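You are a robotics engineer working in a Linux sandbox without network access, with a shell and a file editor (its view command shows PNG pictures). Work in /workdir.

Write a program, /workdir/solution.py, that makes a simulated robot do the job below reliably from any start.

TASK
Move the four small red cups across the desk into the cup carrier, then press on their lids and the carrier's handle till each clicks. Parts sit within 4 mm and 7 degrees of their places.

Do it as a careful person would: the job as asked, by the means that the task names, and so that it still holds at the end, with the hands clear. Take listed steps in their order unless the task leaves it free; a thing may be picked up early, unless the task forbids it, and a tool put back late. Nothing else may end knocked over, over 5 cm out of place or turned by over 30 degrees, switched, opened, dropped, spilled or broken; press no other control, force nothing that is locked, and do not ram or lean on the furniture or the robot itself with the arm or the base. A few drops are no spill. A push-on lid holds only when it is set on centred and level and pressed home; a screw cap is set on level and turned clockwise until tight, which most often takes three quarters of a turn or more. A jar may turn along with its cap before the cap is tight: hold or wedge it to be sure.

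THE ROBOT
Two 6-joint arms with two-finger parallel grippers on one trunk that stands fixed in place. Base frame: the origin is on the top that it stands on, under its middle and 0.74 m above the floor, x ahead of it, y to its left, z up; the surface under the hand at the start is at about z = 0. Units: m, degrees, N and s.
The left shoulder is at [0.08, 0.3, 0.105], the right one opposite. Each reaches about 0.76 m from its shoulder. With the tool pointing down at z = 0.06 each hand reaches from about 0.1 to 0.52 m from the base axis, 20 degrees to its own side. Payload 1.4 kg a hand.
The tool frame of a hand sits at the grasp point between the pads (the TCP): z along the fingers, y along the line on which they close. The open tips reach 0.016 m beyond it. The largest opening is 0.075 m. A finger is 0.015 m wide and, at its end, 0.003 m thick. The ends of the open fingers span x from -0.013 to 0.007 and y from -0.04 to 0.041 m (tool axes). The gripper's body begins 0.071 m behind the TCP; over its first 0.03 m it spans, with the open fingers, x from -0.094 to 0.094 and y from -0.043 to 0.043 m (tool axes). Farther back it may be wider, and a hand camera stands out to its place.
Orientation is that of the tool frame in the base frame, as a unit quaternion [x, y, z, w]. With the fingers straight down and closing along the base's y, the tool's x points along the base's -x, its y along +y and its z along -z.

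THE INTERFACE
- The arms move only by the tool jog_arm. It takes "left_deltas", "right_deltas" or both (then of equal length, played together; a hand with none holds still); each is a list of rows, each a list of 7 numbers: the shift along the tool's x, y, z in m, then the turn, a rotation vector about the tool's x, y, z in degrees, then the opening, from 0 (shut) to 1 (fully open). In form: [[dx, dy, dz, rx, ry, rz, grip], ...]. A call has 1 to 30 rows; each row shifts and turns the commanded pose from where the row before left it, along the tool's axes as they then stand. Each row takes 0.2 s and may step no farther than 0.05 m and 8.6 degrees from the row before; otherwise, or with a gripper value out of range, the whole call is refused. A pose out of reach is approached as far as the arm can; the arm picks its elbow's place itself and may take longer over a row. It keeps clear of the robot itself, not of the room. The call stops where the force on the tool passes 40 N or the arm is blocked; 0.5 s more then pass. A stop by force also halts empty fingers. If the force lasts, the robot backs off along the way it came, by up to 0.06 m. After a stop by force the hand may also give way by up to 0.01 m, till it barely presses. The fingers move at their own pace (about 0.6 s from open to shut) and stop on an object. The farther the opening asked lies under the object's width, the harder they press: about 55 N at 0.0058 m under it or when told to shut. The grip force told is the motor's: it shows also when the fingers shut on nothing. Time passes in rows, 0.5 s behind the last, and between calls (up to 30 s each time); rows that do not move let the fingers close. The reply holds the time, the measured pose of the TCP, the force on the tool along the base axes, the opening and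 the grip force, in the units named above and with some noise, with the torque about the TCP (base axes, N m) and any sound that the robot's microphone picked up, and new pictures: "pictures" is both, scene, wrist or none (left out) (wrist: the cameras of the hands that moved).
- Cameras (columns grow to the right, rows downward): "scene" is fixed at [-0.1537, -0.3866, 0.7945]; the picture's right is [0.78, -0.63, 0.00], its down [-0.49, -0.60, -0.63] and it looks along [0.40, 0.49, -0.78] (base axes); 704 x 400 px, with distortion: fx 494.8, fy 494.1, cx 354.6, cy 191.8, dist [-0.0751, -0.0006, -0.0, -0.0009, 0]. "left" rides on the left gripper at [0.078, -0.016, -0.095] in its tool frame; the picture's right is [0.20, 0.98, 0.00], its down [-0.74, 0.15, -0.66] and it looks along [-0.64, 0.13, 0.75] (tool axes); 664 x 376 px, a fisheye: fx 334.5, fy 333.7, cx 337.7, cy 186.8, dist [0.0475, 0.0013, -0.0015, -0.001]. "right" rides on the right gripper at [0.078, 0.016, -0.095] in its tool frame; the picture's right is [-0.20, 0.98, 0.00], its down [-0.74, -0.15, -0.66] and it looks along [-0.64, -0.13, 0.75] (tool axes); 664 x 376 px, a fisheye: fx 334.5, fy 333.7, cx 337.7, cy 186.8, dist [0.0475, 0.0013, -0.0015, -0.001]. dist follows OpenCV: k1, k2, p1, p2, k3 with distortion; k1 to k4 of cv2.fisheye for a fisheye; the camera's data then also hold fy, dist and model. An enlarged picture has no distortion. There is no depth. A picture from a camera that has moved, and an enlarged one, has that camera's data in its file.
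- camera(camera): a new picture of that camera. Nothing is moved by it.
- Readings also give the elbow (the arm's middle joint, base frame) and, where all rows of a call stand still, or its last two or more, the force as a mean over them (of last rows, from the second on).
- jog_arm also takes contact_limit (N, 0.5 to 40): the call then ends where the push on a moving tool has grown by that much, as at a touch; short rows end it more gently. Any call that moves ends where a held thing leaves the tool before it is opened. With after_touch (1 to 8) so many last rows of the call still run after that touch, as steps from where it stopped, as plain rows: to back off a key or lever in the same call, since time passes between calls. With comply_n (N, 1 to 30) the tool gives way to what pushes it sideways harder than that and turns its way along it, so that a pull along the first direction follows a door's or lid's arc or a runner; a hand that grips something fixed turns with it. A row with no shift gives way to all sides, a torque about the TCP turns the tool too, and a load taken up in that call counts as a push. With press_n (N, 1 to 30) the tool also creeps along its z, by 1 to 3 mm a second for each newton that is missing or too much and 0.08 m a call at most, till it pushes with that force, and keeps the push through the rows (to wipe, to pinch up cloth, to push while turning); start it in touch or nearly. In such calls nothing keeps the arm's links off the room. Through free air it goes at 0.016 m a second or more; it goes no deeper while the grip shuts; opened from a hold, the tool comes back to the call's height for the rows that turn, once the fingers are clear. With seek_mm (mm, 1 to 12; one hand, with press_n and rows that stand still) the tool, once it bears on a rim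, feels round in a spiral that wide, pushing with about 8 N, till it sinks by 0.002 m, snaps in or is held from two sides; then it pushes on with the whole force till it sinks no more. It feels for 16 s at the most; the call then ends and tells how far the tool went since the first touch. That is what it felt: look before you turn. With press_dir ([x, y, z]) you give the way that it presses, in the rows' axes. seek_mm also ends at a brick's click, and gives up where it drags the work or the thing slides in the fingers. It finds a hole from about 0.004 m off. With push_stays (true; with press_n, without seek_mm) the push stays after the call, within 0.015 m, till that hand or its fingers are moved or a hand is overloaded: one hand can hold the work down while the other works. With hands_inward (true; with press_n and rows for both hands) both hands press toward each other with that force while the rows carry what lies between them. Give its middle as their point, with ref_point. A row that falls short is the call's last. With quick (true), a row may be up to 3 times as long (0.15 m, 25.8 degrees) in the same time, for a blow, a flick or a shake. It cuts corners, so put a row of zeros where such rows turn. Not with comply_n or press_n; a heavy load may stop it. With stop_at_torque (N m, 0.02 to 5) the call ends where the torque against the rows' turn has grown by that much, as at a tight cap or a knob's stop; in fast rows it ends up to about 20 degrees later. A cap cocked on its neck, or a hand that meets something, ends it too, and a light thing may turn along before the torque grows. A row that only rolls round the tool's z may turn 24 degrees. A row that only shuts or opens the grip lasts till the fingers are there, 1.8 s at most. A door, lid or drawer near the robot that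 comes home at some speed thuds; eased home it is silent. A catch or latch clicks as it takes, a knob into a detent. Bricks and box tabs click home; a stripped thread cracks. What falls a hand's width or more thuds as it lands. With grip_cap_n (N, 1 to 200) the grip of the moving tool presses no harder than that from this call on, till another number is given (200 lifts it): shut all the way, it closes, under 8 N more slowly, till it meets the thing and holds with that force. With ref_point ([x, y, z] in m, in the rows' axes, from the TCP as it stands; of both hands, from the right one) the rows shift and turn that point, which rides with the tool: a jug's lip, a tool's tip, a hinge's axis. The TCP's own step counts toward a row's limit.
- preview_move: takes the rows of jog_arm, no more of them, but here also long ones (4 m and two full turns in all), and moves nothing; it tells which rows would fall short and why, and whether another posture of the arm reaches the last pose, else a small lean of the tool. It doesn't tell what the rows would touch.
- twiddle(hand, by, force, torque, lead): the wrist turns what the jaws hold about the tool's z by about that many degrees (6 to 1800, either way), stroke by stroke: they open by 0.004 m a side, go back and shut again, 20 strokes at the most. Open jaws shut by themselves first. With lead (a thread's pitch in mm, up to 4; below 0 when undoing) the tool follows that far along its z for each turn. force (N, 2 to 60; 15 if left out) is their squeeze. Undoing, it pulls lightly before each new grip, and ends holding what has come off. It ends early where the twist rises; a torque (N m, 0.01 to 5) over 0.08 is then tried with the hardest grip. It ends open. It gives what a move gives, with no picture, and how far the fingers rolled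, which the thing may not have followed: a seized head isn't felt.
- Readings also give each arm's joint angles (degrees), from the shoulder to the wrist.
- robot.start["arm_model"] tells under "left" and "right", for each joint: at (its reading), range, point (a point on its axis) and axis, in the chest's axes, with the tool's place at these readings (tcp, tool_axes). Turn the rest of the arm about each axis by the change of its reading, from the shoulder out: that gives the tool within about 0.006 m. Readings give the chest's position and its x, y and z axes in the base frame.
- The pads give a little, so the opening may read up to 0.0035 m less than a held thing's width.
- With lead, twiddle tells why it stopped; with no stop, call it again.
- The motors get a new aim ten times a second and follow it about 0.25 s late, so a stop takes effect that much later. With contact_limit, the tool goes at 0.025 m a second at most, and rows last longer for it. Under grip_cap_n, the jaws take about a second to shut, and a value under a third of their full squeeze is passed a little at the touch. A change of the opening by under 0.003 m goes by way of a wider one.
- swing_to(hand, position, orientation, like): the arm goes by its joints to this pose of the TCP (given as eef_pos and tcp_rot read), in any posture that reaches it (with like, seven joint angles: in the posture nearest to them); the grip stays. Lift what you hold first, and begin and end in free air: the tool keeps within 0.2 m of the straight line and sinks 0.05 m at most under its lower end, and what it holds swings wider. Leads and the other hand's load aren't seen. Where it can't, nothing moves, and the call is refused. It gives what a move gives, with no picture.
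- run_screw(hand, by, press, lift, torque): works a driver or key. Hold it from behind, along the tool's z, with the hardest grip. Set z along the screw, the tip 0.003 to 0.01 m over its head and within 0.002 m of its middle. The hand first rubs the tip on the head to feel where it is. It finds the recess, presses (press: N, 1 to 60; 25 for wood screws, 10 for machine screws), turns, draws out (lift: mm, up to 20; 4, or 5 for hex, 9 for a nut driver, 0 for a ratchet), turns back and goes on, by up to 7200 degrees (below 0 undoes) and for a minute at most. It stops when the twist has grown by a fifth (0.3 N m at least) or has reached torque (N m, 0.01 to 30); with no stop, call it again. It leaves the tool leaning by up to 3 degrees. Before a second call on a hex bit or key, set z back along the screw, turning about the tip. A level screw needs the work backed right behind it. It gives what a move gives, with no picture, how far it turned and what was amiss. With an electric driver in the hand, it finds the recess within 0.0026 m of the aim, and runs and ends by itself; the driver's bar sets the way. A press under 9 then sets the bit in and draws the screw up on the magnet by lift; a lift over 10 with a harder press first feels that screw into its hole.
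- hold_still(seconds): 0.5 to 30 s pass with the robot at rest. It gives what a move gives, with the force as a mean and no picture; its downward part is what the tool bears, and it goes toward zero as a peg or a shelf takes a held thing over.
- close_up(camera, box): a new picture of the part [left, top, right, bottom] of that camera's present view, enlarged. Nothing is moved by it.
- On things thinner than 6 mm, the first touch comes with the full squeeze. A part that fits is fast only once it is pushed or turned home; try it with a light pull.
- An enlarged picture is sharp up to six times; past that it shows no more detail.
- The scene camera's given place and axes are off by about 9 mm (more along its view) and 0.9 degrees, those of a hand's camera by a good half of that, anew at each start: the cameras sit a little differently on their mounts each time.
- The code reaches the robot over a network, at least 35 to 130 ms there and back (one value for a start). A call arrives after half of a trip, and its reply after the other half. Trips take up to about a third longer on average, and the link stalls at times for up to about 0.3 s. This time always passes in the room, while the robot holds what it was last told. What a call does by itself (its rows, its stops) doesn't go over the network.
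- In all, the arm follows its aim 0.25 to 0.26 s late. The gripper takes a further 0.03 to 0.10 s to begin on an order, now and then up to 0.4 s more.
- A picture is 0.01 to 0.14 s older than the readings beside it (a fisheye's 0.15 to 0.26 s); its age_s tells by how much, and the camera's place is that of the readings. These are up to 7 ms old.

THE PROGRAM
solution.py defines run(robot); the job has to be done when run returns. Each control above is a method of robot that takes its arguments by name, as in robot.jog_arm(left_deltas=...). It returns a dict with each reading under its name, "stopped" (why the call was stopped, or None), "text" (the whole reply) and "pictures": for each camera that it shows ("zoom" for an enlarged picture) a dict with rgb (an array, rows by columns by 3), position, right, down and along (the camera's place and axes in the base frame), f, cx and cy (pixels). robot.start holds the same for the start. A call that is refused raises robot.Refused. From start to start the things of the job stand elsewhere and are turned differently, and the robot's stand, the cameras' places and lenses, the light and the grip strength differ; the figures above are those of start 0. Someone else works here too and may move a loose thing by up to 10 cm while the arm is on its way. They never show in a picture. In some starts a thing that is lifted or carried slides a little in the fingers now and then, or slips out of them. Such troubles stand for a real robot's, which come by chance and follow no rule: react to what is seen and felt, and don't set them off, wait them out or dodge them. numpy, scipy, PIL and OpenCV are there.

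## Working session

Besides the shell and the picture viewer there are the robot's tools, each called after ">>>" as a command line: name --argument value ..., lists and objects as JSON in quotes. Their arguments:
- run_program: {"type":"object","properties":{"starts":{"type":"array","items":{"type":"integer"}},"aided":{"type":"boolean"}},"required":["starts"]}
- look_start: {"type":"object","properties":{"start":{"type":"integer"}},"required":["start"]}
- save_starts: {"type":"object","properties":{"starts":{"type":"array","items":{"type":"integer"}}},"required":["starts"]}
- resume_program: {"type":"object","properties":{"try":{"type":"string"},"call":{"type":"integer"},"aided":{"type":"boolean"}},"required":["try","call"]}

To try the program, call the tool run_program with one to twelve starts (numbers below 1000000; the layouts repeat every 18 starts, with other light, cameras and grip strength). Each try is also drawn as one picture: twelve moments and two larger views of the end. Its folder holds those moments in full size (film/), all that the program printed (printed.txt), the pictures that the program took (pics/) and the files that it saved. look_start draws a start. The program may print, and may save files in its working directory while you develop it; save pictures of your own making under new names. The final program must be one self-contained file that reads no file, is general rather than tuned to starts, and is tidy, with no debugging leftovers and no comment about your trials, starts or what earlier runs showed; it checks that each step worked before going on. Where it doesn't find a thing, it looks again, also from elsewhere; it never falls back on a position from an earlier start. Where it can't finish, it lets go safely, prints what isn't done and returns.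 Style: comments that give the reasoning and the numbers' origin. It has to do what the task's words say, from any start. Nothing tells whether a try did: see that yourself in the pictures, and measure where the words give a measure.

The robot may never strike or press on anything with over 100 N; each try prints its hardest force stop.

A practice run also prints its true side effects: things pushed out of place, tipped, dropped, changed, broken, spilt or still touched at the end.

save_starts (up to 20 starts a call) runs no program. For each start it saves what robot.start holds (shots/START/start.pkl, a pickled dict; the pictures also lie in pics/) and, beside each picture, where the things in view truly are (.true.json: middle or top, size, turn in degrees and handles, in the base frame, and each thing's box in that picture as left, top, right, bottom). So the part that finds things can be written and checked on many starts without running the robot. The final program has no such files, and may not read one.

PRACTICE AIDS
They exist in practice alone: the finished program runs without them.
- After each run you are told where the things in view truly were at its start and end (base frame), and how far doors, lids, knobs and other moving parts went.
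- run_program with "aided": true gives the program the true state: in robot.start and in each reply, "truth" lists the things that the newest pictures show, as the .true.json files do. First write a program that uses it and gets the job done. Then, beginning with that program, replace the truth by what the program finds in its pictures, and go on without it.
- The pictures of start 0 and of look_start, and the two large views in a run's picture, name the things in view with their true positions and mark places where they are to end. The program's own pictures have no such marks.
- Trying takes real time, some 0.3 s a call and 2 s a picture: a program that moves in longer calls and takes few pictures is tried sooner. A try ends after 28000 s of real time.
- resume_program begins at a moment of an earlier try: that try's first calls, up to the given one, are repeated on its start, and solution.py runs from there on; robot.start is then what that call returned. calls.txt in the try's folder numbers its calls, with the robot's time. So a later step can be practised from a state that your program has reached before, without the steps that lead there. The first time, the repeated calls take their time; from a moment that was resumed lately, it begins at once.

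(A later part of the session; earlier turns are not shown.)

```bash
cd /workdir/dev; cat src/40_arm.py src/50_desk.py
```

```text
# ----------------------------------------------------------------------------------------- arm

class Arm:
    """One arm with its hand and camera. Its poses are the readings, corrected by what the camera saw."""
    joints = [0, 1, 3, 4, 5, 6]                # the third joint of the readings does not move
    opening = 0.075

    def __init__(self, robot, side):
        self.robot, self.side = robot, side
        model, chest = robot.start['arm_model'][side], np.array(robot.start['chest position'])
        self.zero, self.limits = (np.radians(np.array(model[key])[self.joints]) for key in ('at', 'range'))
        self.pivots = np.array(model['point'])[self.joints] + chest
        self.axes = unit(np.array(model['axis'])[self.joints])
        self.tool = Pose(model['tcp'] + chest, Rotation.from_matrix(np.array(model['tool_axes']).T).as_matrix())
        self.base = self.pivots[0] * (1, 1, 0)
        self.lead = np.zeros(6)                # command less reading, for each joint
        self.friction = np.ones(6)             # as a multiple of the usual; learnt from the moves
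        self.bend = np.zeros(3)                # truth less reading, for the three wrist joints
        self.offset = np.zeros(3)              # truth less reading, for the tool's place
        self.went = np.zeros(6)                # by how much each joint turned in the last call
        self.grip, self.load, self.held, self.width, self.clicks = 1.0, None, None, 1.0, 0
        self.read(robot.start)
        self.mount = self.given_mount = self.reading.inverse() @ camera_pose(robot.start['pictures'][side])

    # Kinematics.

    def chain(self, angles):
        """The tool's pose at these joint angles, and its Jacobian."""
        frame, axes, pivots = Pose(), [], []
        for axis, pivot, angle in zip(self.axes, self.pivots, angles - self.zero):
            axes.append(frame.R @ axis)
            pivots.append(frame(pivot))
            rotation = turn(axis * angle)
            frame = frame @ Pose(pivot - rotation @ pivot, rotation)
        tool = frame @ self.tool
        return tool, np.vstack([np.cross(axes, tool.p - pivots).T, np.transpose(axes)])

    def solve(self, pose, angles=None, margin=2.5 * DEG):
        """Joint angles that bring the tool to this pose, or None if it is out of reach."""
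        angles = self.zero if angles is None else angles
        for _ in range(25):
            tool, jacobian = self.chain(angles)
            tool = self.corrected(tool, jacobian)
            error = pose.less(tool)
            if length(error) < 3e-5:
                within = (angles > self.limits[:, 0] + margin) & (angles < self.limits[:, 1] - margin)
                return angles if within.all() and 40 * DEG < angles[2] < 150 * DEG else None
            step = np.linalg.solve(jacobian.T @ jacobian + 1e-5 * np.eye(6), jacobian.T @ error)
            angles = angles + step / max(1, np.abs(step).max() / 0.4)
        return None

    def corrected(self, tool, jacobian, way=1):
        return tool.moved(way * self.offset, way * jacobian[3:, 3:] @ self.bend)

    def bearing(self, point):
        return heading(point - self.base)

    def reachable(self, pose, angles=None):
        """The pose, with the fingers leaning outward as far as the wrist's limit asks, and its angles."""
        axis = turn(self.bearing(pose.p) * Z) @ -Y
        for lean in np.arange(0, 45, 1.5) * DEG:
            leaning = pose.moved(0, lean * axis)
            solution = self.solve(leaning, angles)
            if solution is not None:
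                return leaning, solution
        raise Failed(f'the {self.side} hand cannot reach {pose.p.round(3)}')

    def between(self, a, b, share):
        """A pose on the straight line; the hand turns with the arm, so that the wrist stays in range."""
        p = a.p + share * (b.p - a.p)
        first, last = (turn(-self.bearing(end.p) * Z) @ end.R for end in (a, b))
        return Pose(p, turn(self.bearing(p) * Z) @ turn(share * turn_vector(last @ first.T)) @ first)

    # Readings and pictures.

    def read(self, reply):
        def value(name):
            return np.array(reply[f'{self.side}_{name}'], float)
        self.reading = Pose(value('eef_pos'), Rotation.from_quat(value('tcp_rot')).as_matrix())
        self.angles = np.radians(value('joint angles')[self.joints])
        self.gap, self.force = float(value('finger_gap')), value('contact_force')
        self.jacobian = self.chain(self.angles)[1]
        self.clicks += 'click' in reply['text']
        return reply

    @property
    def pose(self):
        return self.corrected(self.reading, self.jacobian)

    def snapshot(self):
        picture = self.robot.camera(camera=self.side)['pictures'][self.side]
        self.reading = camera_pose(picture) @ self.given_mount.inverse()
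        return picture, self.reading, self.jacobian, self.gap

    def view(self, snapshot=None):
        """What the hand's camera sees, with the hand itself masked."""
        picture, reading, jacobian, gap = snapshot or self.snapshot()
        tool = self.corrected(reading, jacobian)
        view = View(picture, tool @ self.mount)
        for side in (-1, 1):
            corners = np.array(Fingers(gap).corners(side))
            for section in range(corners.shape[1] - 1):
                view.hide(tool(corners[:, section:section + 2].reshape(-1, 3)))
        view.hide(tool(grid((-0.094, -0.04, 0.007), np.linspace(-0.07, 0.07, 5), (-0.08, -0.069))))
        return view

    def calibrate(self, snapshots):
        """Finds how the camera really sits, from the open fingers in pictures with different backgrounds."""
        picture = dict(snapshots[0][0], rgb=np.max([snapshot[0]['rgb'] for snapshot in snapshots], 0))
        fingers = View(picture, self.mount).fit(Fingers(snapshots[0][3]), Pose(), [0.005] * 3 + [0.006] * 3, 0.013)
        if fingers.support < 0.6:
            raise Failed(f'the {self.side} camera does not show its fingers')
        self.mount = fingers.inverse() @ self.mount

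    def anchor(self, seen, place):
        """Corrects the readings so that a level thing, seen at that pose, is level and at this place."""
        before = self.pose
        self.bend += np.linalg.solve(self.jacobian[3:, 3:], swing(seen.R[:, 2], Z))
        seen = self.pose @ before.inverse() @ seen
        shift = np.where(np.isnan(place), 0, place - seen.p)
        self.offset += shift
        return seen.moved(shift)

    # Moves.

    def slack(self, point):
        """How far friction lets each joint trail its command; the shoulder's grows with the reach."""
        shoulder = max(2.5 * length((point - self.base)[:2]), 0.35)
        return np.array([0.25, shoulder, 0.75, 0.55, 0.45, 0.5]) * DEG * self.friction

    def jog(self, rows, **options):
        """Plays rows of shift and turn; tells whether they ran to their end."""
        before, rows = self.reading, [[*map(float, row), self.grip] for row in rows]
        for first in range(0, len(rows), 30):
            reply = self.read(self.robot.jog_arm(**{f'{self.side}_deltas': rows[first:first + 30]}, **options))
            if reply['stopped'] or 'out of reach' in reply['text']:
                self.lead = np.zeros(6)
                return False
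        self.went = np.linalg.solve(self.jacobian, self.reading.less(before))
        self.lead = self.lead - self.went
        return True

    def wait(self, rows, **options):
        done = self.jog([np.zeros(6)] * rows, **options)
        self.lead = np.clip(self.lead, -self.slack(self.reading.p), self.slack(self.reading.p))
        return done

    def move(self, *corners, step=0.03, **options):
        """Goes through these poses in straight lines, slowing at each; tells whether it got there."""
        start, lead, rows = self.pose, self.lead, []
        command = self.reading.moved(*(self.jacobian @ lead).reshape(2, 3))
        # The model's angles differ a little from the read ones, so the path is taken from the model alone.
        solution = self.solve(start, self.angles, -5 * DEG)
        angles = moved_to = self.angles if solution is None else solution
        for corner in corners:
            corner = self.reachable(corner, angles)[0]
            size = max(length(corner.p - start.p) / step, length(corner.less(start)[3:]) / (5 * DEG))
            count = int(np.ceil(1.3 * size + 0.5 * (size > 0.3) + 1e-6))
            for share in np.arange(1, count + 1) / count:
                share -= 0.5 * np.sin(2 * np.pi * share) / (2 * np.pi)
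                pose, angles = self.reachable(self.between(start, corner, share), angles)
                # Each joint's command runs ahead by its slack, in the direction in which it goes.
                moving = np.abs(angles - moved_to) > 0.1 * DEG
                lead = np.where(moving, np.sign(angles - moved_to) * self.slack(pose.p), lead)
                moved_to = np.where(moving, angles, moved_to)
                jacobian = self.chain(angles)[1]
                aim = self.corrected(pose, jacobian, -1).moved(*(jacobian @ lead).reshape(2, 3))
                # A row may step 0.05 m and 8.6 degrees at the most.
                parts = int(max(length(aim.p - command.p) / 0.048, length(aim.less(command)[3:]) / (8.3 * DEG))) + 1
                for left in range(parts, 0, -1):
                    change = command.inverse() @ aim
                    shift, rotation = change.p / left, turn_vector(change.R) / left
                    rows.append(np.r_[shift, rotation / DEG])
                    command = command @ Pose(shift, turn(rotation))
            start = corner
        done = self.jog(rows + [np.zeros(6)], **options)
        if done:
            self.lead = lead
        return done

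    def nudge(self, error, jacobian):
        """One small step against an error that is scaled, like the Jacobian, by what is tolerated.

        A joint that turns back must first cross its dead band, which is known only roughly. So the step
        uses as few joints as will do, prefers those that go on as they went, and falls a little short.
        """
        options = []
        for used in grid(*[(False, True)] * 6)[1:]:
            part, step = jacobian[:, used] * DEG, np.zeros(6)
            step[used] = np.linalg.solve(part.T @ part + 0.3 * np.eye(used.sum()), part.T @ error) * DEG
            cost = length(error - jacobian @ step) ** 2 + 0.2 * used.sum() + 0.6 * (step * self.lead < 0).sum()
            options.append((cost, step))
        step = min(options, key=lambda option: option[0])[1]
        way, slack, was = np.sign(step), self.slack(self.reading.p), self.lead
        back = way * was < 0
        ahead = np.where(back, slack - 0.12 * DEG, np.maximum(slack, way * was + 0.06 * DEG * (way * was > slack)))
        self.lead = np.where(way != 0, step + way * ahead, was)
        row = (self.jacobian @ (self.lead - was)).reshape(2, 3) @ self.reading.R / 2
        if not self.jog([np.r_[row[0], row[1] / DEG]] * 2 + [np.zeros(6)]):
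            return False
        # A joint that has moved stands at the edge of its band, which tells how wide that is.
        went = way * self.went > 0.07 * DEG
        self.friction *= np.where(went, np.clip(way * self.lead / slack, 0.5, 1.8) ** 0.2, 1)
        self.friction = np.clip(self.friction, 0.4, 2.5)
        self.lead = np.where(went, way * self.slack(self.reading.p), self.lead)
        return True

    def settle(self, pose, within=0.0006, point=np.zeros(3)):
        """Goes to a pose nearby and makes up for what friction leaves at a point of the tool frame."""
        pose = self.reachable(pose, self.angles)[0]
        if length(pose.p - self.pose.p) > 0.005 or length(pose.less(self.pose)[3:]) > 2 * DEG:
            if not self.move(pose, step=0.01):
                return False
        # Height and turns matter less than the place over the desk.
        tolerance = within * np.array([1, 1, 2, 15, 15, 30])
        for _ in range(5):
            now, jacobian = self.pose, self.jacobian.copy()
            error = np.r_[pose(point) - now(point), pose.less(now)[3:]] / tolerance
            if length(error) < 1.4:
                break
            jacobian[:3] += np.cross(jacobian[3:].T, now.R @ point).T
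            if not self.nudge(error, jacobian / tolerance[:, None]):
                return False
        return True

    def fingers(self, gap, **options):
        self.grip = float(np.clip(gap / self.opening, 0, 1))
        self.wait(3, **options)

    def cloud(self, gap):
        """Points on the hand, its camera and its load, in the tool frame, for keeping clear of things."""
        fingers = np.array([Fingers(gap).corners(side) for side in (-1, 1)])
        angle = np.arange(8) * np.pi / 4
        around = np.c_[np.cos(angle), np.sin(angle), 0 * angle]
        points = [fingers.reshape(-1, 3), (fingers[:, :2] + fingers[:, 2:]).reshape(-1, 3) / 2,
                  grid(np.linspace(-0.094, 0.006, 6), np.linspace(-0.045, 0.045, 5), (-0.06,)),
                  self.mount.p + grid((-0.04, -0.01, 0.018), (-0.012, 0.012), (-0.005, 0.011))]
        # The wrist is a round body whose axis runs 0.044 m behind the fingers.
        points += [0.035 * around + (-0.044, 0, z) for z in (-0.08, -0.13, -0.18)]
        if self.load:
            points += [self.held(self.load.radius * around + z * Z) for z in np.linspace(0, self.load.height, 3)]
        return np.vstack(points)


# ---------------------------------------------------------------------------------------- desk

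class Desk:
    """What is known of the things on the desk, and the ways and grasps that keep clear of them."""
    area = (-0.02, 0.62, -0.30, 0.58)          # what the arms can reach of it: x, x, y, y
    mast = (0, 0, 0.055, 1.0)                  # the robot's own post: x, y, radius, top

    def __init__(self):
        self.carrier, self.at = Carrier(), None
        self.loose = {CUP: [], LID: [], HANDLE: []}

    def leaflet(self, points):
        """Distance to the leaflet, a sloping board 0.42 m wide whose foot is 0.21 m behind the carrier."""
        before = (self.at.p[0] + 0.21 + 0.5 * points[..., 2] - points[..., 0]) * 0.89
        return np.maximum(before, np.abs(points[..., 1] - self.at.p[1] - 0.015) - 0.22)

    def may_hold(self, point):
        """Whether a loose thing can stand there: not in the carrier, on the post or in the leaflet's print."""
        return (np.abs(self.at.inverse()(point)[:2]).max() > self.carrier.radius + 0.012
                and length(point[:2]) > self.mast[2] + 0.015 and self.leaflet(point * (1, 1, 0)) > 0)

    def note(self, view, shape, area=None, trusted=True):
        """Enters the things of this shape that the view shows, and returns them."""
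        yaws = np.arange(0, 180, 20) * DEG if shape is HANDLE else (0,)
        found = [pose for pose in view.find(shape, area or self.area, MAT, yaws) if self.may_hold(pose.p)]
        for pose in found:
            same = [old for old in self.loose[shape] if length((old.p - pose.p)[:2]) < 0.045]
            if trusted or not same:
                self.loose[shape] = [old for old in self.loose[shape] if old not in same] + [pose]
        return found

    def forget(self, shape, point):
        self.loose[shape] = [old for old in self.loose[shape] if length((old.p - point)[:2]) > 0.045]

    def posts(self, without=None):
        """Everything in the way as upright cylinders (x, y, radius, top), but for what stands at a point."""
        things = [(shape, pose) for shape, poses in self.loose.items() for pose in poses]
        posts = [self.mast]
        if self.at:
            things += [(shape, self.at @ Pose(place)) for shape, place in self.carrier.parts]
            posts += [(*p[:2], 0.04, MAT + self.carrier.height) for p in self.at(grid(*[(-0.047, 0, 0.047)] * 2, (0,)))]
        for shape, pose in things:
            if without is not None and length((pose.p - without)[:2]) < 0.03:
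                continue
            if isinstance(shape, Handle):
                posts += [(*p[:2], 0.008, pose.p[2] + shape.height) for p in pose(grid(np.linspace(-0.03, 0.03, 7), (0,), (0,)))]
            else:
                posts.append((*pose.p[:2], shape.radius, pose.p[2] + shape.height))
        return np.array(posts)

    def clearance(self, points, without=None):
        posts = self.posts(without)
        beside = length(points[:, None, :2] - posts[:, :2]) - posts[:, 2]
        above = points[:, 2:] - posts[:, 3]
        gaps = np.where((beside > 0) & (above > 0), np.hypot(beside, above), np.maximum(beside, above))
        return min(gaps.min(), self.leaflet(points).min()) if self.at else gaps.min()

    def route(self, arm, goal):
        """Corners of a way up, across and down to the goal: the shortest that clears everything by 0.02 m."""
        start, cloud, options = arm.pose, arm.cloud(arm.gap), []
        middle = arm.between(start, goal, 0.5)
        outward = turn(arm.bearing(middle.p) * Z) @ X
        for top in np.arange(max(start.p[2], goal.p[2]), 0.235, 0.02):
            for bow in (0, -0.05, -0.1, 0.05):
                corners = [start, middle.moved(bow * outward), goal] if bow else [start, goal]
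                try:
                    corners = [arm.reachable(pose.moved((top - pose.p[2]) * Z), arm.angles)[0] for pose in corners]
                except Failed:
                    continue
                legs = list(zip(corners, corners[1:]))
                poses = [arm.between(a, b, share) for a, b in legs for share in np.linspace(0, 1, 13)]
                clear = min(self.clearance(pose(cloud)) for pose in poses)
                cost = sum(length(b.p - a.p) for a, b in legs) + 2 * top + 30 * max(0.02 - clear, 0)
                options.append((cost, corners))
                if clear >= 0.02:
                    break
            if options and clear >= 0.02:
                break
        if not options:
            raise Failed(f'the {arm.side} hand has no way to {goal.p.round(3)}')
        corners = min(options, key=lambda option: option[0])[1]
        # A rise or a descent of a few millimetres is made on the way across.
        return corners[int(corners[0].p[2] - start.p[2] < 0.004):-1] + [corners[-1]] * int(
            corners[-1].p[2] - goal.p[2] > 0.004) + [goal]

    def grasp(self, arm, shape, thing):
        """The best way for this arm to hold a cup or a lid: (clearance, tool pose in the thing's frame)."""
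        cloud, options = arm.cloud(arm.opening), []
        upright = upright_frame(thing)
        for pitch, aside in grid((10, 15, 20, 25), np.arange(-90, 91, 15)):
            yaw = arm.bearing(thing.p) + aside * DEG
            hold = pinch(shape, yaw, pitch * DEG)
            tool = upright @ hold
            clear = min(self.clearance(tool(cloud) + rise * Z, thing.p) for rise in (0, 0.03))
            # On a lid that lies aslant the closing line should be level, or a finger lands on the mat.
            slant = abs(tool.R[2, 1]) / DEG
            cost = abs(pitch - 14) / 5 + abs(aside) / 30 + slant / 2 - 1000 * min(clear, 0.015)
            options.append((cost, clear, hold))
        for _, clear, hold in sorted(options, key=lambda option: option[0]):
            if all(arm.solve((upright @ hold).moved(rise * Z), arm.angles) is not None for rise in (0, 0.03)):
                return clear, hold
        return -1, None


def upright_frame(thing):
    """A round thing's pose without its spin, which the camera cannot see and the hand need not follow."""
    return Pose(thing.p, turn(swing(Z, thing.R[:, 2])))


def pinch(shape, yaw, pitch):
    """The tool's pose in the frame of a cup or a lid that it holds."""
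    if shape is CUP:
        # The rim is the widest part; it lies 18 mm above the fingertips, in the middle of the pads.
        point, height = np.array([-0.005, 0, -0.002]), CUP.height
    else:
        # The skirt is only 6 mm high, so the tips' lowest corner goes to within 1 mm of the desk.
        point, height = np.array([0.001, 0, 0.013]), 0.001 + 0.003 * np.cos(pitch) + 0.0055 * np.sin(pitch)
    axes = pointing(yaw, pitch)
    return Pose(height * Z - axes @ point, axes)
```

```bash
cd /workdir/dev; cat src/60_job.py
```

```text
# ----------------------------------------------------------------------------------------- job

class Lost(Exception):
    """The thing in hand or in sight is no longer there."""


class Job:
    high = 0.18                                # the fingertips pass over the handle, the tallest thing
    grip_force = {CUP: 6, LID: 30, HANDLE: 200}

    def __init__(self, robot):
        self.robot, self.desk = robot, Desk()
        self.left, self.right = Arm(robot, 'left'), Arm(robot, 'right')
        self.lid_seat = CUP.height - 0.005

    # Looking about.

    def lookout(self, arm, bearing, aside=0, radius=0.18):
        """A high pose near the arm's base, from where its camera sees outward over the desk."""
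        p = arm.base + radius * turn(bearing * DEG * Z) @ X + self.high * Z
        return Pose(p, pointing((bearing + aside) * DEG, 10 * DEG))

    def go(self, arm, goal):
        if not arm.move(*self.desk.route(arm, goal)):
            self.check_load(arm)

    def park(self, arm):
        self.go(arm, self.lookout(arm, 25 if arm is self.left else -25, radius=0.22))

    def wake(self, arm, bearings):
        """Looks in these directions, calibrates the camera on the way, and returns the snapshots."""
        snapshots = [(self.robot.start['pictures'][arm.side], arm.reading, arm.jacobian, arm.gap)]
        for bearing in bearings:
            self.go(arm, self.lookout(arm, bearing))
            arm.wait(1)
            snapshots.append(arm.snapshot())
        arm.calibrate(snapshots)
        return snapshots[1:]

    def find_carrier(self, view):
        found = view.find(self.desk.carrier, (0.15, 0.5, -0.12, 0.38), MAT, np.arange(-45, 45, 6) * DEG)
        if not found:
            return None
        # The plate looks the same every quarter turn; only the slot tells which way it lies.
        quarters = [found[0] @ Pose(R=turn(quarter * np.pi / 2 * Z)) for quarter in (0, 1)]
        top = self.desk.carrier.height
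        return max(quarters, key=lambda pose: view.cues_at(pose(grid((-0.0055, 0.0055), (0,), (top,))))[:, DARK].sum())

    def survey(self):
        desk, left = self.desk, self.left
        for arm in (left, self.right):
            arm.move(arm.pose.moved((self.high - arm.pose.p[2]) * Z - 0.02 * X))
        self.park(self.right)
        snapshots = self.wake(left, (20, -10, -40))
        seen = self.find_carrier(left.view(snapshots[-1]))
        if not seen:
            raise Failed('the carrier was not found')
        desk.at = left.anchor(seen, np.array([np.nan, np.nan, MAT]))
        for snapshot in snapshots:
            view = left.view(snapshot)
            for shape in desk.loose:
                desk.note(view, shape)
        self.glance()

    def glance(self):
        """Adds what the fixed camera shows; the carrier in its picture tells how far off it sits."""
        desk, picture = self.desk, self.robot.start['pictures']['scene']
        corners = View(picture, camera_pose(picture)).pixels(grid(desk.area[:2], desk.area[2:], (0, 0.1)))
        size = picture['rgb'].shape[1::-1]
        box = np.r_[np.clip(corners.min(0), 0, size), np.clip(corners.max(0), 0, size)]
        picture = self.robot.close_up(camera='scene', box=[int(side) for side in box])['pictures']['zoom']
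        view = View(picture, camera_pose(picture))
        seen = view.fit(desk.carrier, desk.at, (0.02, 0.02, 0.015, 0.012, 0.012, 0.02), 0.045)
        if seen.support > 0.55:
            view.pose = desk.at @ seen.inverse() @ view.pose
            for shape in desk.loose:
                desk.note(view, shape, trusted=False)

    def look_again(self, shape):
        """Looks for a thing of this shape from one place after another, until one is known."""
        for bearing, aside, radius in ((-40, 0, 0.18), (0, 0, 0.18), (-65, 0, 0.18), (35, 0, 0.18), (30, -80, 0.25),
                                       (-30, 80, 0.25), (-35, -70, 0.3)):
            if self.desk.loose[shape]:
                return
            self.go(self.left, self.lookout(self.left, bearing, aside, radius))
            self.desk.note(self.left.view(), shape)
            if not self.desk.loose[shape]:
                self.glance()
        if not self.desk.loose[shape]:
            raise Failed(f'no loose {shape.name} was found')

    def sight(self, arm, shape, thing):
        """Goes to where the camera sees the thing well, and returns where it is now."""
        outward = turn(arm.bearing(thing.p) * Z) @ X
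        p = thing.p * (1, 1, 0) - 0.05 * outward + (0.07 + MAT + shape.height) * Z
        self.go(arm, Pose(p, pointing(arm.bearing(thing.p), 10 * DEG)))
        view = arm.view()
        area = (thing.p[0] - 0.13, thing.p[0] + 0.13, thing.p[1] - 0.13, thing.p[1] + 0.13)
        self.desk.forget(shape, thing.p)
        found = self.desk.note(view, shape, area)
        if not found:
            raise Lost
        return min(found, key=lambda pose: length(pose.p - thing.p))

    # Taking.

    def follow(self, arm, shape, thing, search):
        """The thing's pose in a new picture."""
        now = arm.view().fit(shape, thing, (0.006, 0.006, 0.004, 0.04, 0.04, 0.04), search)
        if now.support < 0.55:
            self.desk.forget(shape, thing.p)
            raise Lost
        return now

    def take(self, arm, shape, thing, hold):
        """Brings the open fingers down round the thing in steps, looking before each, and lifts it."""
        frame = (lambda pose: pose) if shape is HANDLE else upright_frame
        depth = {CUP: 0.018, LID: 0.016, HANDLE: 0.055}[shape]      # of the fingertips below the thing's top
        self.go(arm, (frame(thing) @ hold).moved((depth + 0.025) * Z))
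        thing = self.follow(arm, shape, thing, 0.014)
        arm.settle((frame(thing) @ hold).moved((depth + 0.004) * Z), 0.002)
        thing = self.follow(arm, shape, thing, 0.008)
        arm.settle(frame(thing) @ hold, 0.0008)
        thing = self.follow(arm, shape, thing, 0.005)
        arm.settle(frame(thing) @ hold, 0.001)
        arm.held = arm.pose.inverse() @ frame(thing)
        if shape is not HANDLE:                # a round thing's y axis is taken along the closing line
            arm.held.R = arm.held.R @ turn((heading(arm.held.R[1]) - np.pi / 2) * Z)
        arm.fingers(0, grip_cap_n=self.grip_force[shape])
        arm.wait(2)
        arm.load = shape
        self.desk.forget(shape, thing.p)
        arm.move(arm.pose.moved(0.025 * Z), step=0.012)
        self.inspect(arm, np.arange(0.89, 1.001, 0.015) if shape is not HANDLE else (1,))

    def check_load(self, arm):
        if arm.load and abs(arm.gap - (2 * arm.load.half if arm.load is HANDLE else 2 * arm.load.radius) + 0.004) > 0.009:
            raise Lost

    def inspect(self, arm, widths=None):
        """Measures how the load sits in the fingers; returns the view with the load masked."""
        self.check_load(arm)
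        view, tool, shape = arm.view(), arm.pose, arm.load
        # Between flat pads it stays centred; it can slide along them and swing about the closing line.
        spread = (0.002, 0.002, 0.002, 0.02, 0.04, 0.02)
        fits = {width: view.fit(Squeezed(shape, width), tool @ arm.held, spread, 0.005, tool.R)
                for width in ((arm.width,) if widths is None else widths)}
        arm.width = max(fits, key=lambda width: fits[width].merit)
        seen = fits[arm.width]
        arm.held = tool.inverse() @ seen
        view.hide(view.outline(Squeezed(shape, arm.width), seen)[0])
        return view

    # Placing.

    def carry(self, arm, place):
        """The tool pose at which the round load stands upright at this place, turned no more than needed."""
        load = arm.pose @ arm.held
        return Pose(place.p, turn(swing(load.R[:, 2], place.R[:, 2])) @ load.R) @ arm.held.inverse()

    def approach(self, arm, place):
        """Like carry, with the hand turned about the load to where it has most room."""
        options, cloud = [], arm.cloud(arm.gap + 0.012)
        level = self.carry(arm, place)
        for aside in np.arange(-45, 46, 15):
            spin = turn((arm.bearing(place.p) + aside * DEG - heading(-level.R[:, 0])) * Z)
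            tool = Pose(place.p + spin @ (level.p - place.p), spin @ level.R)
            if arm.solve(tool.moved(0.03 * Z), arm.angles) is not None:
                hand = tool(cloud[:-24])
                options.append((abs(aside) / 30 - 1000 * min(self.desk.clearance(hand, place.p), 0.012), tool))
        return min(options, key=lambda option: option[0])[1] if options else level

    def track(self, view, search):
        """Measures the carrier anew."""
        desk = self.desk
        seen = view.fit(desk.carrier, desk.at, (0.006, 0.006, 0.005, 0.012, 0.012, 0.025), search)
        if seen.support < 0.5:
            raise Failed('the carrier is not where it was')
        desk.at = seen

    def release(self, arm, width):
        arm.fingers(arm.gap + width)
        arm.load = None

    def put_cup(self, hole):
        arm, desk = self.left, self.desk
        entry = desk.carrier.height - hole[2]
        self.go(arm, self.approach(arm, desk.at @ Pose(hole)).moved((entry + 0.025) * Z))
        for gap, search in ((0.008, 0.014), (0.004, 0.005), (0.004, 0.004), (0.004, 0.004)):
            self.track(self.inspect(arm), search)
            aim = self.carry(arm, desk.at @ Pose(hole + (entry + gap) * Z))
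            if length((aim(arm.held.p) - arm.pose(arm.held.p))[:2]) < 0.0012 and search < 0.01:
                break
            arm.settle(aim, 0.0007, arm.held.p)
        arm.move(self.carry(arm, desk.at @ Pose(hole + 0.003 * Z)), step=0.008)
        self.track(self.inspect(arm), 0.004)
        self.release(arm, 0.014)
        desk.carrier.parts.append((CUP, hole))
        arm.move(arm.pose.moved(0.04 * Z), step=0.015)
        arm.fingers(arm.opening)
        self.track(arm.view(), 0.006)

    def put_lid(self, hole):
        arm, desk = self.left, self.desk
        rim = hole + CUP.height * Z
        self.go(arm, self.approach(arm, desk.at @ Pose(rim)).moved(0.035 * Z))
        for gap, search in ((0.012, 0.014), (0.004, 0.005), (0.004, 0.004), (0.004, 0.004)):
            self.track(self.inspect(arm), search)
            aim = self.carry(arm, desk.at @ Pose(rim + gap * Z))
            if length((aim.p - arm.pose.p)[:2]) < 0.0007 and search < 0.005:
                break
            arm.settle(aim, 0.0005)
        arm.move(self.carry(arm, desk.at @ Pose(rim - 0.003 * Z)), step=0.004)
        for force in (5, 10, 18):
            self.inspect(arm)
            clicks = arm.clicks
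            arm.wait(8, press_n=force, press_dir=list(-arm.pose.R[2]))
            if arm.clicks > clicks:
                break
        self.inspect(arm)
        self.release(arm, 0.012)
        desk.carrier.parts.append((LID, hole + self.lid_seat * Z))
        arm.move(arm.pose.moved(0.04 * Z), step=0.015)
        arm.fingers(arm.opening)
        view = arm.view()
        self.track(view, 0.006)
        view.fit(LID, desk.at @ Pose(hole + self.lid_seat * Z), [0.005] * 3 + [0.1] * 3, 0.005)

    def fetch(self, shape):
        desk, arm = self.desk, self.left
        self.look_again(shape)
        thing = min(desk.loose[shape], key=lambda pose: length(pose.p - arm.base))
        thing = self.sight(arm, shape, thing)
        clear, hold = desk.grasp(arm, shape, thing)
        self.take(arm, shape, thing, hold)

    def run(self):
        self.survey()
        desk = self.desk
        holes = sorted(desk.carrier.holes, key=lambda hole: length(desk.at(hole) - self.left.base))
        for hole in holes[::-1]:
            self.fetch(CUP)
            self.put_cup(hole)
        for hole in holes[:2]:
            self.fetch(LID)
            self.put_lid(hole)
        self.park(self.left)


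def run(robot):
    Job(robot).run()
```

```bash
cd /workdir; ls runs | tail -5; ls runs/013_start13; awk '/put_lid/{f=1} f' runs/013_start13/log.txt | cut -c1-260 | head -90
```

```text
009_start13
010_start13
011_start13
012_start13
013_start13
calls.pkl
calls.txt
film
film.png
log.txt
pics
printed.txt
solution.py
views.pkl
   v161 inspect<put_lid held0.995 [237.3,92.4,121.9] d [-0.6,0.4,0.5] tilt [0.6,1.0] yaw -48.3 sup 0.90/0.58 seen 0.72 sd [0.3,0.2,0.5]
   v161 track<put_lid carrier [283.0,48.9,11.1] d [2.0,0.2,-0.1] tilt [0.2,0.0] yaw 89.3 sup 0.84/0.44 seen 0.52 sd [0.2,0.2,0.2]
#162 210.7 l move<settle n5 [239.1,91.8,114.9] F [1.9,-5.1,3.0] gap 60.4 27N  err [-0.2,-0.8,-0.5] rot [-0.3,0.4,0.2] 
#163 211.9 l nudge<settle n3 [239.9,92.4,115.0] F [1.4,-5.8,1.7] gap 60.4 26N  e 1.6 2.0 went [0.1,-0.1,0.1,-0.2,0.5,0.1]
#164 213.1 l nudge<settle n3 [239.3,93.2,115.0] F [2.2,-5.9,3.1] gap 60.4 27N  e 1.3 1.5 went [0.0,-0.3,0.3,-0.1,0.1,0.0]
#165 214.3 l nudge<settle n3 [238.7,92.3,115.1] F [2.3,-3.7,1.4] gap 60.4 26N  e 1.3 1.5 went [0.1,0.1,-0.1,0.1,-0.1,0.0]
   v166 inspect<put_lid held0.995 [239.7,92.6,102.3] d [-0.1,0.1,0.1] tilt [0.1,0.5] yaw -48.1 sup 0.53/0.39 seen 0.72 sd [0.4,0.2,0.5]
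   v166 track<put_lid carrier [281.7,48.3,11.4] d [-1.3,-0.6,0.3] tilt [0.0,-0.2] yaw 89.1 sup 0.79/0.48 seen 0.58 sd [0.2,0.2,0.2]
#167 215.7 l move<settle n3 [238.8,91.9,108.6] F [4.0,-2.8,2.5] gap 60.4 26N  err [1.0,-0.4,1.3] rot [-0.1,-0.0,-0.0] 
#168 216.9 l nudge<settle n3 [238.1,92.3,107.3] F [4.1,-3.0,2.6] gap 60.4 27N  e 2.2 2.5 went [0.1,-0.2,0.5,-0.4,0.1,0.1]
   v169 inspect<put_lid held0.995 [239.1,93.0,94.4] d [-0.6,0.2,0.0] tilt [-0.9,-1.3] yaw -48.2 sup 0.68/0.44 seen 0.72 sd [0.4,0.2,0.5]
   v169 track<put_lid carrier [281.2,48.1,11.5] d [-0.5,-0.2,0.1] tilt [0.0,-0.3] yaw 89.1 sup 0.80/0.47 seen 0.54 sd [0.2,0.3,0.2]
#170 218.3 l nudge<settle n3 [237.5,91.3,105.7] F [-2.0,4.2,-3.1] gap 60.4 26N  e 2.9 4.4 went [0.4,1.4,-1.1,1.0,0.1,0.4]
#171 219.5 l nudge<settle n3 [238.4,92.2,107.3] F [-3.5,4.5,-3.5] gap 60.4 26N  e 1.2 2.1 went [-0.2,0.2,-0.6,0.7,0.1,0.0]
#172 220.7 l nudge<settle n3 [237.9,91.8,107.3] F [-2.4,3.7,-2.8] gap 60.4 26N  e 1.4 1.7 went [0.1,-0.0,0.0,-0.0,-0.1,0.1]
   v173 inspect<put_lid held0.995 [239.0,91.8,93.8] d [0.8,-0.8,-0.5] tilt [-0.4,-1.2] yaw -48.1 sup 0.64/0.41 seen 0.72 sd [0.5,0.2,0.7]
   v173 track<put_lid carrier [281.3,48.8,11.3] d [0.1,0.7,-0.2] tilt [0.2,-0.2] yaw 89.1 sup 0.79/0.45 seen 0.54 sd [0.2,0.3,0.2]
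#174 222.4 l move<put_lid n4 [238.9,90.2,103.5] F [-0.1,-0.4,2.8] gap 60.4 26N  err [1.3,-2.3,2.7] rot [-0.4,-0.7,-0.1] 
   v175 inspect<put_lid held0.995 [241.0,89.8,89.5] d [0.9,-0.7,-0.4] tilt [-0.5,-0.3] yaw -48.1 sup 0.76/0.46 seen 0.71 sd [0.4,0.2,0.5]
#176 224.7 l put_lid n8 [238.8,90.6,96.9] F [0.1,-1.3,9.7] gap 60.4 26N press_n=5  heard: snap
   v177 inspect<put_lid held0.995 [240.3,90.6,82.7] d [-0.6,0.1,-0.3] tilt [0.4,1.5] yaw -48.0 sup 0.78/0.55 seen 0.72 sd [0.4,0.2,0.5]
#178 227.1 l put_lid n8 [238.7,90.6,96.6] F [0.2,-1.6,12.0] gap 60.4 26N press_n=10 
   v179 inspect<put_lid held0.995 [240.2,90.4,82.7] d [-0.2,0.2,0.2] tilt [0.3,1.6] yaw -47.9 sup 0.83/0.60 seen 0.72 sd [0.4,0.1,0.5]
#180 229.5 l put_lid n8 [238.7,90.5,95.8] F [-2.1,0.4,19.2] gap 60.4 27N press_n=18 
   v181 inspect<put_lid held0.995 [240.2,90.3,82.2] d [-0.0,0.0,0.1] tilt [-0.1,1.4] yaw -48.0 sup 0.90/0.63 seen 0.72 sd [0.3,0.1,0.4]
#182 231.0 l fingers<release n3 [237.3,92.3,71.4] F [-0.9,-0.8,1.5] gap 72.4 0N 
#183 232.6 l move<put_lid n5 [237.4,94.1,100.0] F [-0.3,-0.7,-3.7] gap 72.4 0N  err [0.1,1.8,-11.4] rot [0.7,0.5,0.1] 
#184 233.8 l fingers<put_lid n3 [237.0,94.8,100.2] F [0.5,0.4,-4.4] gap 72.4 0N 
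   v185 track<put_lid carrier [281.7,48.2,11.6] d [0.4,-0.5,0.4] tilt [-0.1,-0.1] yaw 89.2 sup 0.67/0.36 seen 0.79 sd [0.2,0.2,0.2]
   v185 put_lid lid [239.6,91.8,84.5] d [0.4,-0.2,-1.5] tilt [1.5,1.3] yaw 89.2 sup 0.74/0.39 seen 1.00 sd [0.4,0.3,0.4]
#186 238.9 l move<go n19 [210.4,-159.3,93.0] F [-2.0,5.1,-1.5] gap 72.4 0N  err [1.3,-1.9,0.0] rot [-5.5,-1.9,-0.0] 
   v187 find<note lid [222.8,-196.3,14.7] d [-3.9,6.7,4.7] tilt [-0.8,0.3] yaw -0.0 sup 0.98/0.79 seen 1.00 sd [0.3,0.6,0.6]
   v187 find<note lid [347.3,-102.1,13.6] d [0.7,0.8,3.6] tilt [-0.7,0.3] yaw -0.0 sup 1.00/0.90 seen 1.00 sd [0.8,0.2,0.6]
   v187 find<note lid [317.4,-200.3,14.8] d [-1.2,-1.3,4.8] tilt [-0.5,0.1] yaw -0.0 sup 1.00/0.87 seen 0.73 sd [0.9,0.7,0.8]
#188 241.2 l move<go n6 [220.5,-193.5,74.9] F [-0.1,-0.8,2.4] gap 72.4 0N  err [-1.3,-0.8,4.0] rot [-1.8,-0.1,-0.1] 
   v189 follow<take lid [225.2,-196.0,14.3] d [2.4,0.2,-0.4] tilt [-1.0,0.1] yaw 0.0 sup 0.95/0.77 seen 1.00 sd [0.2,0.3,0.4]
#190 243.0 l move<settle n5 [223.1,-194.6,49.9] F [-1.0,0.8,3.0] gap 72.4 0N  err [-1.0,-2.2,0.4] rot [-0.4,0.1,-0.0] 
   v191 follow<take lid [225.4,-196.0,14.6] d [0.2,0.0,0.3] tilt [-1.4,-0.2] yaw 0.0 sup 0.84/0.66 seen 1.00 sd [0.2,0.3,0.3]
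#192 245.3 l move<settle n5 [224.5,-193.7,34.0] F [2.7,-11.3,1.0] gap 75.2 0N  err [0.3,-1.5,4.3] rot [-0.3,0.0,0.0] 
#193 246.5 l nudge<settle n3 [224.4,-193.7,33.6] F [3.7,-13.5,2.8] gap 74.8 0N  e 1.9 3.3 went [0.0,-0.8,1.6,-1.3,0.1,0.0]
#194 247.7 l nudge<settle n3 [224.4,-193.7,33.4] F [2.0,-10.3,1.5] gap 75.2 0N  e 1.8 3.3 went [-0.0,-0.2,0.5,-0.4,-0.0,-0.0]
#195 248.9 l nudge<settle n3 [224.2,-193.5,33.2] F [4.4,-12.2,3.7] gap 74.8 0N  e 1.8 3.3 went [-0.0,-0.6,1.1,-0.9,-0.0,0.0]
#196 250.1 l nudge<settle n3 [224.3,-193.5,32.4] F [-3.1,4.8,3.1] gap 74.8 0N  e 1.6 3.3 went [0.0,0.1,-0.1,0.0,0.1,-0.1]
#197 251.3 l nudge<settle n3 [224.2,-193.4,32.3] F [-1.4,1.7,4.6] gap 74.8 0N  e 1.6 2.9 went [0.0,0.1,-0.1,0.1,0.1,0.1]
   v198 follow<take lid [224.7,-194.6,13.5] d [-0.6,1.4,-1.0] tilt [0.9,-0.2] yaw 0.0 sup 0.79/0.45 seen 1.00 sd [0.2,0.4,0.3]
#199 252.7 l move<settle n3 [223.3,-194.4,32.5] F [-3.3,12.0,-1.0] gap 74.8 0N  err [-0.3,-2.9,3.7] rot [-0.8,0.0,-0.1] 
#200 253.8 l nudge<settle n3 [223.7,-194.1,32.3] F [-3.7,5.9,1.8] gap 74.8 0N  e 2.9 3.6 went [-0.0,0.3,-0.6,0.5,0.1,-0.0]
#201 255.0 l nudge<settle n3 [224.0,-194.0,32.1] F [-3.7,9.5,2.7] gap 74.8 0N  e 2.6 3.2 went [-0.0,0.1,-0.2,0.1,0.1,-0.1]
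#202 256.2 l nudge<settle n3 [223.8,-193.9,32.0] F [-0.4,1.5,5.0] gap 74.8 0N  e 2.5 3.1 went [0.1,-0.1,0.2,-0.1,0.2,0.0]
#203 257.4 l nudge<settle n3 [223.7,-193.8,31.9] F [-0.2,-0.6,5.7] gap 74.8 0N  e 2.4 2.9 went [0.0,-0.1,0.1,-0.1,0.0,0.0]
#204 258.6 l nudge<settle n3 [223.6,-193.7,31.7] F [0.2,0.7,7.2] gap 74.8 0N  e 2.3 2.8 went [-0.0,-0.3,0.7,-0.5,-0.0,0.0]
#205 260.4 l fingers<take n3 [223.1,-193.5,31.7] F [-1.4,4.2,6.3] gap 60.8 27N grip_cap_n=30 
#206 261.4 l take<fetch n2 [223.1,-193.5,31.7] F [-2.2,3.9,5.7] gap 60.8 27N 
#207 263.0 l move<take n5 [223.5,-182.6,45.0] F [-0.8,0.2,-2.7] gap 60.8 27N  err [0.4,10.9,-11.7] rot [2.5,-0.5,0.4] 
   v208 inspect<take held0.890 [224.9,-182.1,29.4] d [0.2,-0.8,3.0] tilt [2.0,-1.4] yaw -71.4 sup 0.42/0.16 seen 0.87 sd [0.7,0.3,0.9]
   v208 inspect<take held0.905 [225.1,-182.0,29.4] d [0.3,-0.7,3.0] tilt [2.3,-1.5] yaw -71.4 sup 0.41/0.19 seen 0.87 sd [0.7,0.3,0.9]
   v208 inspect<take held0.920 [224.8,-182.0,29.5] d [0.1,-0.7,3.1] tilt [2.7,-1.7] yaw -71.4 sup 0.49/0.24 seen 0.82 sd [0.5,0.2,0.7]
   v208 inspect<take held0.935 [222.4,-181.6,30.6] d [-2.4,-0.3,4.2] tilt [2.9,-1.4] yaw -71.4 sup 0.63/0.30 seen 0.76 sd [0.5,0.2,0.6]
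   v208 inspect<take held0.950 [222.8,-181.6,30.6] d [-2.0,-0.3,4.2] tilt [3.0,-1.6] yaw -71.4 sup 0.61/0.38 seen 0.75 sd [0.5,0.2,0.7]
   v208 inspect<take held0.965 [223.2,-182.1,30.1] d [-1.5,-0.8,3.7] tilt [2.7,-1.7] yaw -71.5 sup 0.66/0.38 seen 0.76 sd [0.5,0.2,0.7]
   v208 inspect<take held0.980 [223.6,-182.2,29.7] d [-1.1,-0.9,3.3] tilt [2.9,-1.6] yaw -71.5 sup 0.69/0.38 seen 0.76 sd [0.4,0.2,0.6]
   v208 inspect<take held0.995 [224.1,-182.6,29.3] d [-0.7,-1.3,2.9] tilt [2.8,-1.8] yaw -71.5 sup 0.72/0.41 seen 0.74 sd [0.5,0.2,0.6]
#209 268.4 l move<go n20 [323.7,92.8,142.2] F [5.0,-4.7,2.0] gap 60.8 27N  err [-0.4,0.3,0.9] rot [0.0,-0.4,0.4] 
   v210 inspect<put_lid held0.995 [324.9,92.5,127.6] d [-0.2,0.6,0.8] tilt [1.5,-1.5] yaw -38.1 sup 0.93/0.50 seen 0.74 sd [0.3,0.1,0.5]
   v210 track<put_lid carrier [280.7,49.3,9.9] d [-1.1,1.1,-1.8] tilt [-0.1,-0.2] yaw 89.1 sup 0.92/0.63 seen 0.40 sd [0.2,0.2,0.2]
#211 270.2 l move<settle n5 [321.2,92.6,116.2] F [4.2,-4.5,3.5] gap 60.8 27N  err [-2.3,-0.9,0.5] rot [0.5,0.1,-0.1] 
#212 271.4 l nudge<settle n3 [324.1,93.7,115.9] F [5.1,-4.4,2.5] gap 60.8 26N  e 4.9 5.1 went [-0.7,-0.1,0.2,-0.6,-0.5,-0.1]
   v213 inspect<put_lid held0.995 [324.6,93.1,101.5] d [-0.3,0.2,0.2] tilt [0.4,-0.2] yaw -37.8 sup 0.78/0.45 seen 0.73 sd [0.3,0.1,0.5]
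   v213 track<put_lid carrier [280.5,48.9,9.5] d [-0.2,-0.4,-0.4] tilt [-0.1,-0.3] yaw 89.3 sup 0.85/0.55 seen 0.48 sd [0.1,0.2,0.2]
#214 273.0 l move<settle n3 [322.8,92.3,107.3] F [5.4,-3.7,1.3] gap 60.8 27N  err [-0.3,-0.7,-0.0] rot [-0.0,0.3,-0.1] 
#215 274.1 l nudge<settle n3 [322.8,92.3,107.3] F [4.9,-3.2,2.3] gap 60.8 28N  e 1.6 1.8 went [-0.0,0.0,-0.0,0.0,0.0,-0.0]
#216 275.4 l nudge<settle n3 [323.3,93.2,107.3] F [5.4,-3.7,1.6] gap 60.8 27N  e 1.6 1.8 went [-0.2,-0.0,0.0,0.0,-0.1,-0.2]
   v217 inspect<put_lid held0.995 [323.7,92.1,92.9] d [0.0,-0.1,-0.1] tilt [-0.2,-0.3] yaw -37.8 sup 0.73/0.44 seen 0.73 sd [0.3,0.1,0.5]
   v217 track<put_lid carrier [280.8,49.0,9.3] d [0.3,0.2,-0.2] tilt [0.2,-0.5] yaw 89.4 sup 0.86/0.51 seen 0.44 sd [0.1,0.2,0.2]
#218 276.9 l nudge<settle n3 [323.5,93.6,107.2] F [4.0,-2.5,1.3] gap 60.8 28N  e 1.6 2.0 went [0.3,-0.1,0.0,-0.1,0.7,0.1]
#219 278.1 l nudge<settle n3 [323.3,93.4,107.2] F [5.4,-2.3,1.8] gap 60.8 28N  e 1.9 2.0 went [0.0,-0.0,0.0,-0.0,0.0,0.0]
#220 279.3 l nudge<settle n3 [323.0,92.5,106.7] F [4.9,-2.2,1.8] gap 60.8 27N  e 1.3 1.5 went [0.1,-0.0,0.2,-0.3,-0.0,0.0]
   v221 inspect<put_lid held0.995 [324.1,91.6,92.1] d [0.1,-0.0,0.0] tilt [0.3,-1.0] yaw -37.9 sup 0.78/0.47 seen 0.73 sd [0.3,0.1,0.4]
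   v221 track<put_lid carrier [279.9,48.4,9.4] d [-0.9,-0.7,0.1] tilt [0.4,-0.5] yaw 89.3 sup 0.83/0.52 seen 0.45 sd [0.1,0.2,0.2]
#222 280.8 l nudge<settle n3 [322.1,91.7,105.3] F [-4.6,3.8,-1.0] gap 60.8 27N  e 3.5 4.0 went [0.3,0.3,-0.1,0.2,0.0,0.1]
#223 282.0 l nudge<settle n3 [322.2,91.4,106.6] F [-4.5,5.2,-2.4] gap 60.8 27N  e 0.2 2.5 went [0.1,0.1,-0.4,0.4,0.1,-0.0]
#224 283.2 l nudge<settle n3 [322.3,91.3,107.7] F [-3.5,4.9,-3.3] gap 60.8 27N  e 0.6 1.5 went [0.0,0.0,-0.3,0.3,0.0,0.0]
#225 284.6 l move<put_lid n4 [322.4,91.7,102.4] F [-0.3,-0.3,3.0] gap 60.8 27N  err [0.1,-0.0,1.7] rot [0.2,0.1,0.1] 
   v226 inspect<put_lid held0.995 [323.0,91.0,87.7] d [0.0,-0.0,-0.0] tilt [0.6,-0.3] yaw -38.2 sup 0.93/0.69 seen 0.73 sd [0.3,0.1,0.4]
#227 286.9 l put_lid n8 [322.7,91.0,96.5] F [2.0,-1.4,8.1] gap 60.8 27N press_n=5  heard: snap
   v228 inspect<put_lid held0.995 [323.1,90.1,82.2] d [0.0,0.0,0.1] tilt [0.7,-0.3] yaw -38.2 sup 0.90/0.73 seen 0.73 sd [0.3,0.1,0.4]
#229 289.3 l put_lid n8 [322.8,90.8,96.2] F [1.4,-1.5,11.1] gap 60.8 27N press_n=10 
   v230 inspect<put_lid held0.995 [323.3,89.6,81.9] d [-0.1,0.1,0.1] tilt [0.8,-0.1] yaw -38.2 sup 0.93/0.72 seen 0.73 sd [0.3,0.1,0.4]
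#231 291.6 l put_lid n8 [323.0,90.6,95.4] F [-1.3,1.4,19.2] gap 60.8 26N press_n=18 
   v232 inspect<put_lid held0.995 [324.2,89.3,80.9] d [-0.0,-0.0,-0.0] tilt [0.9,0.2] yaw -38.3 sup 0.83/0.66 seen 0.74 sd [0.3,0.1,0.4]
```

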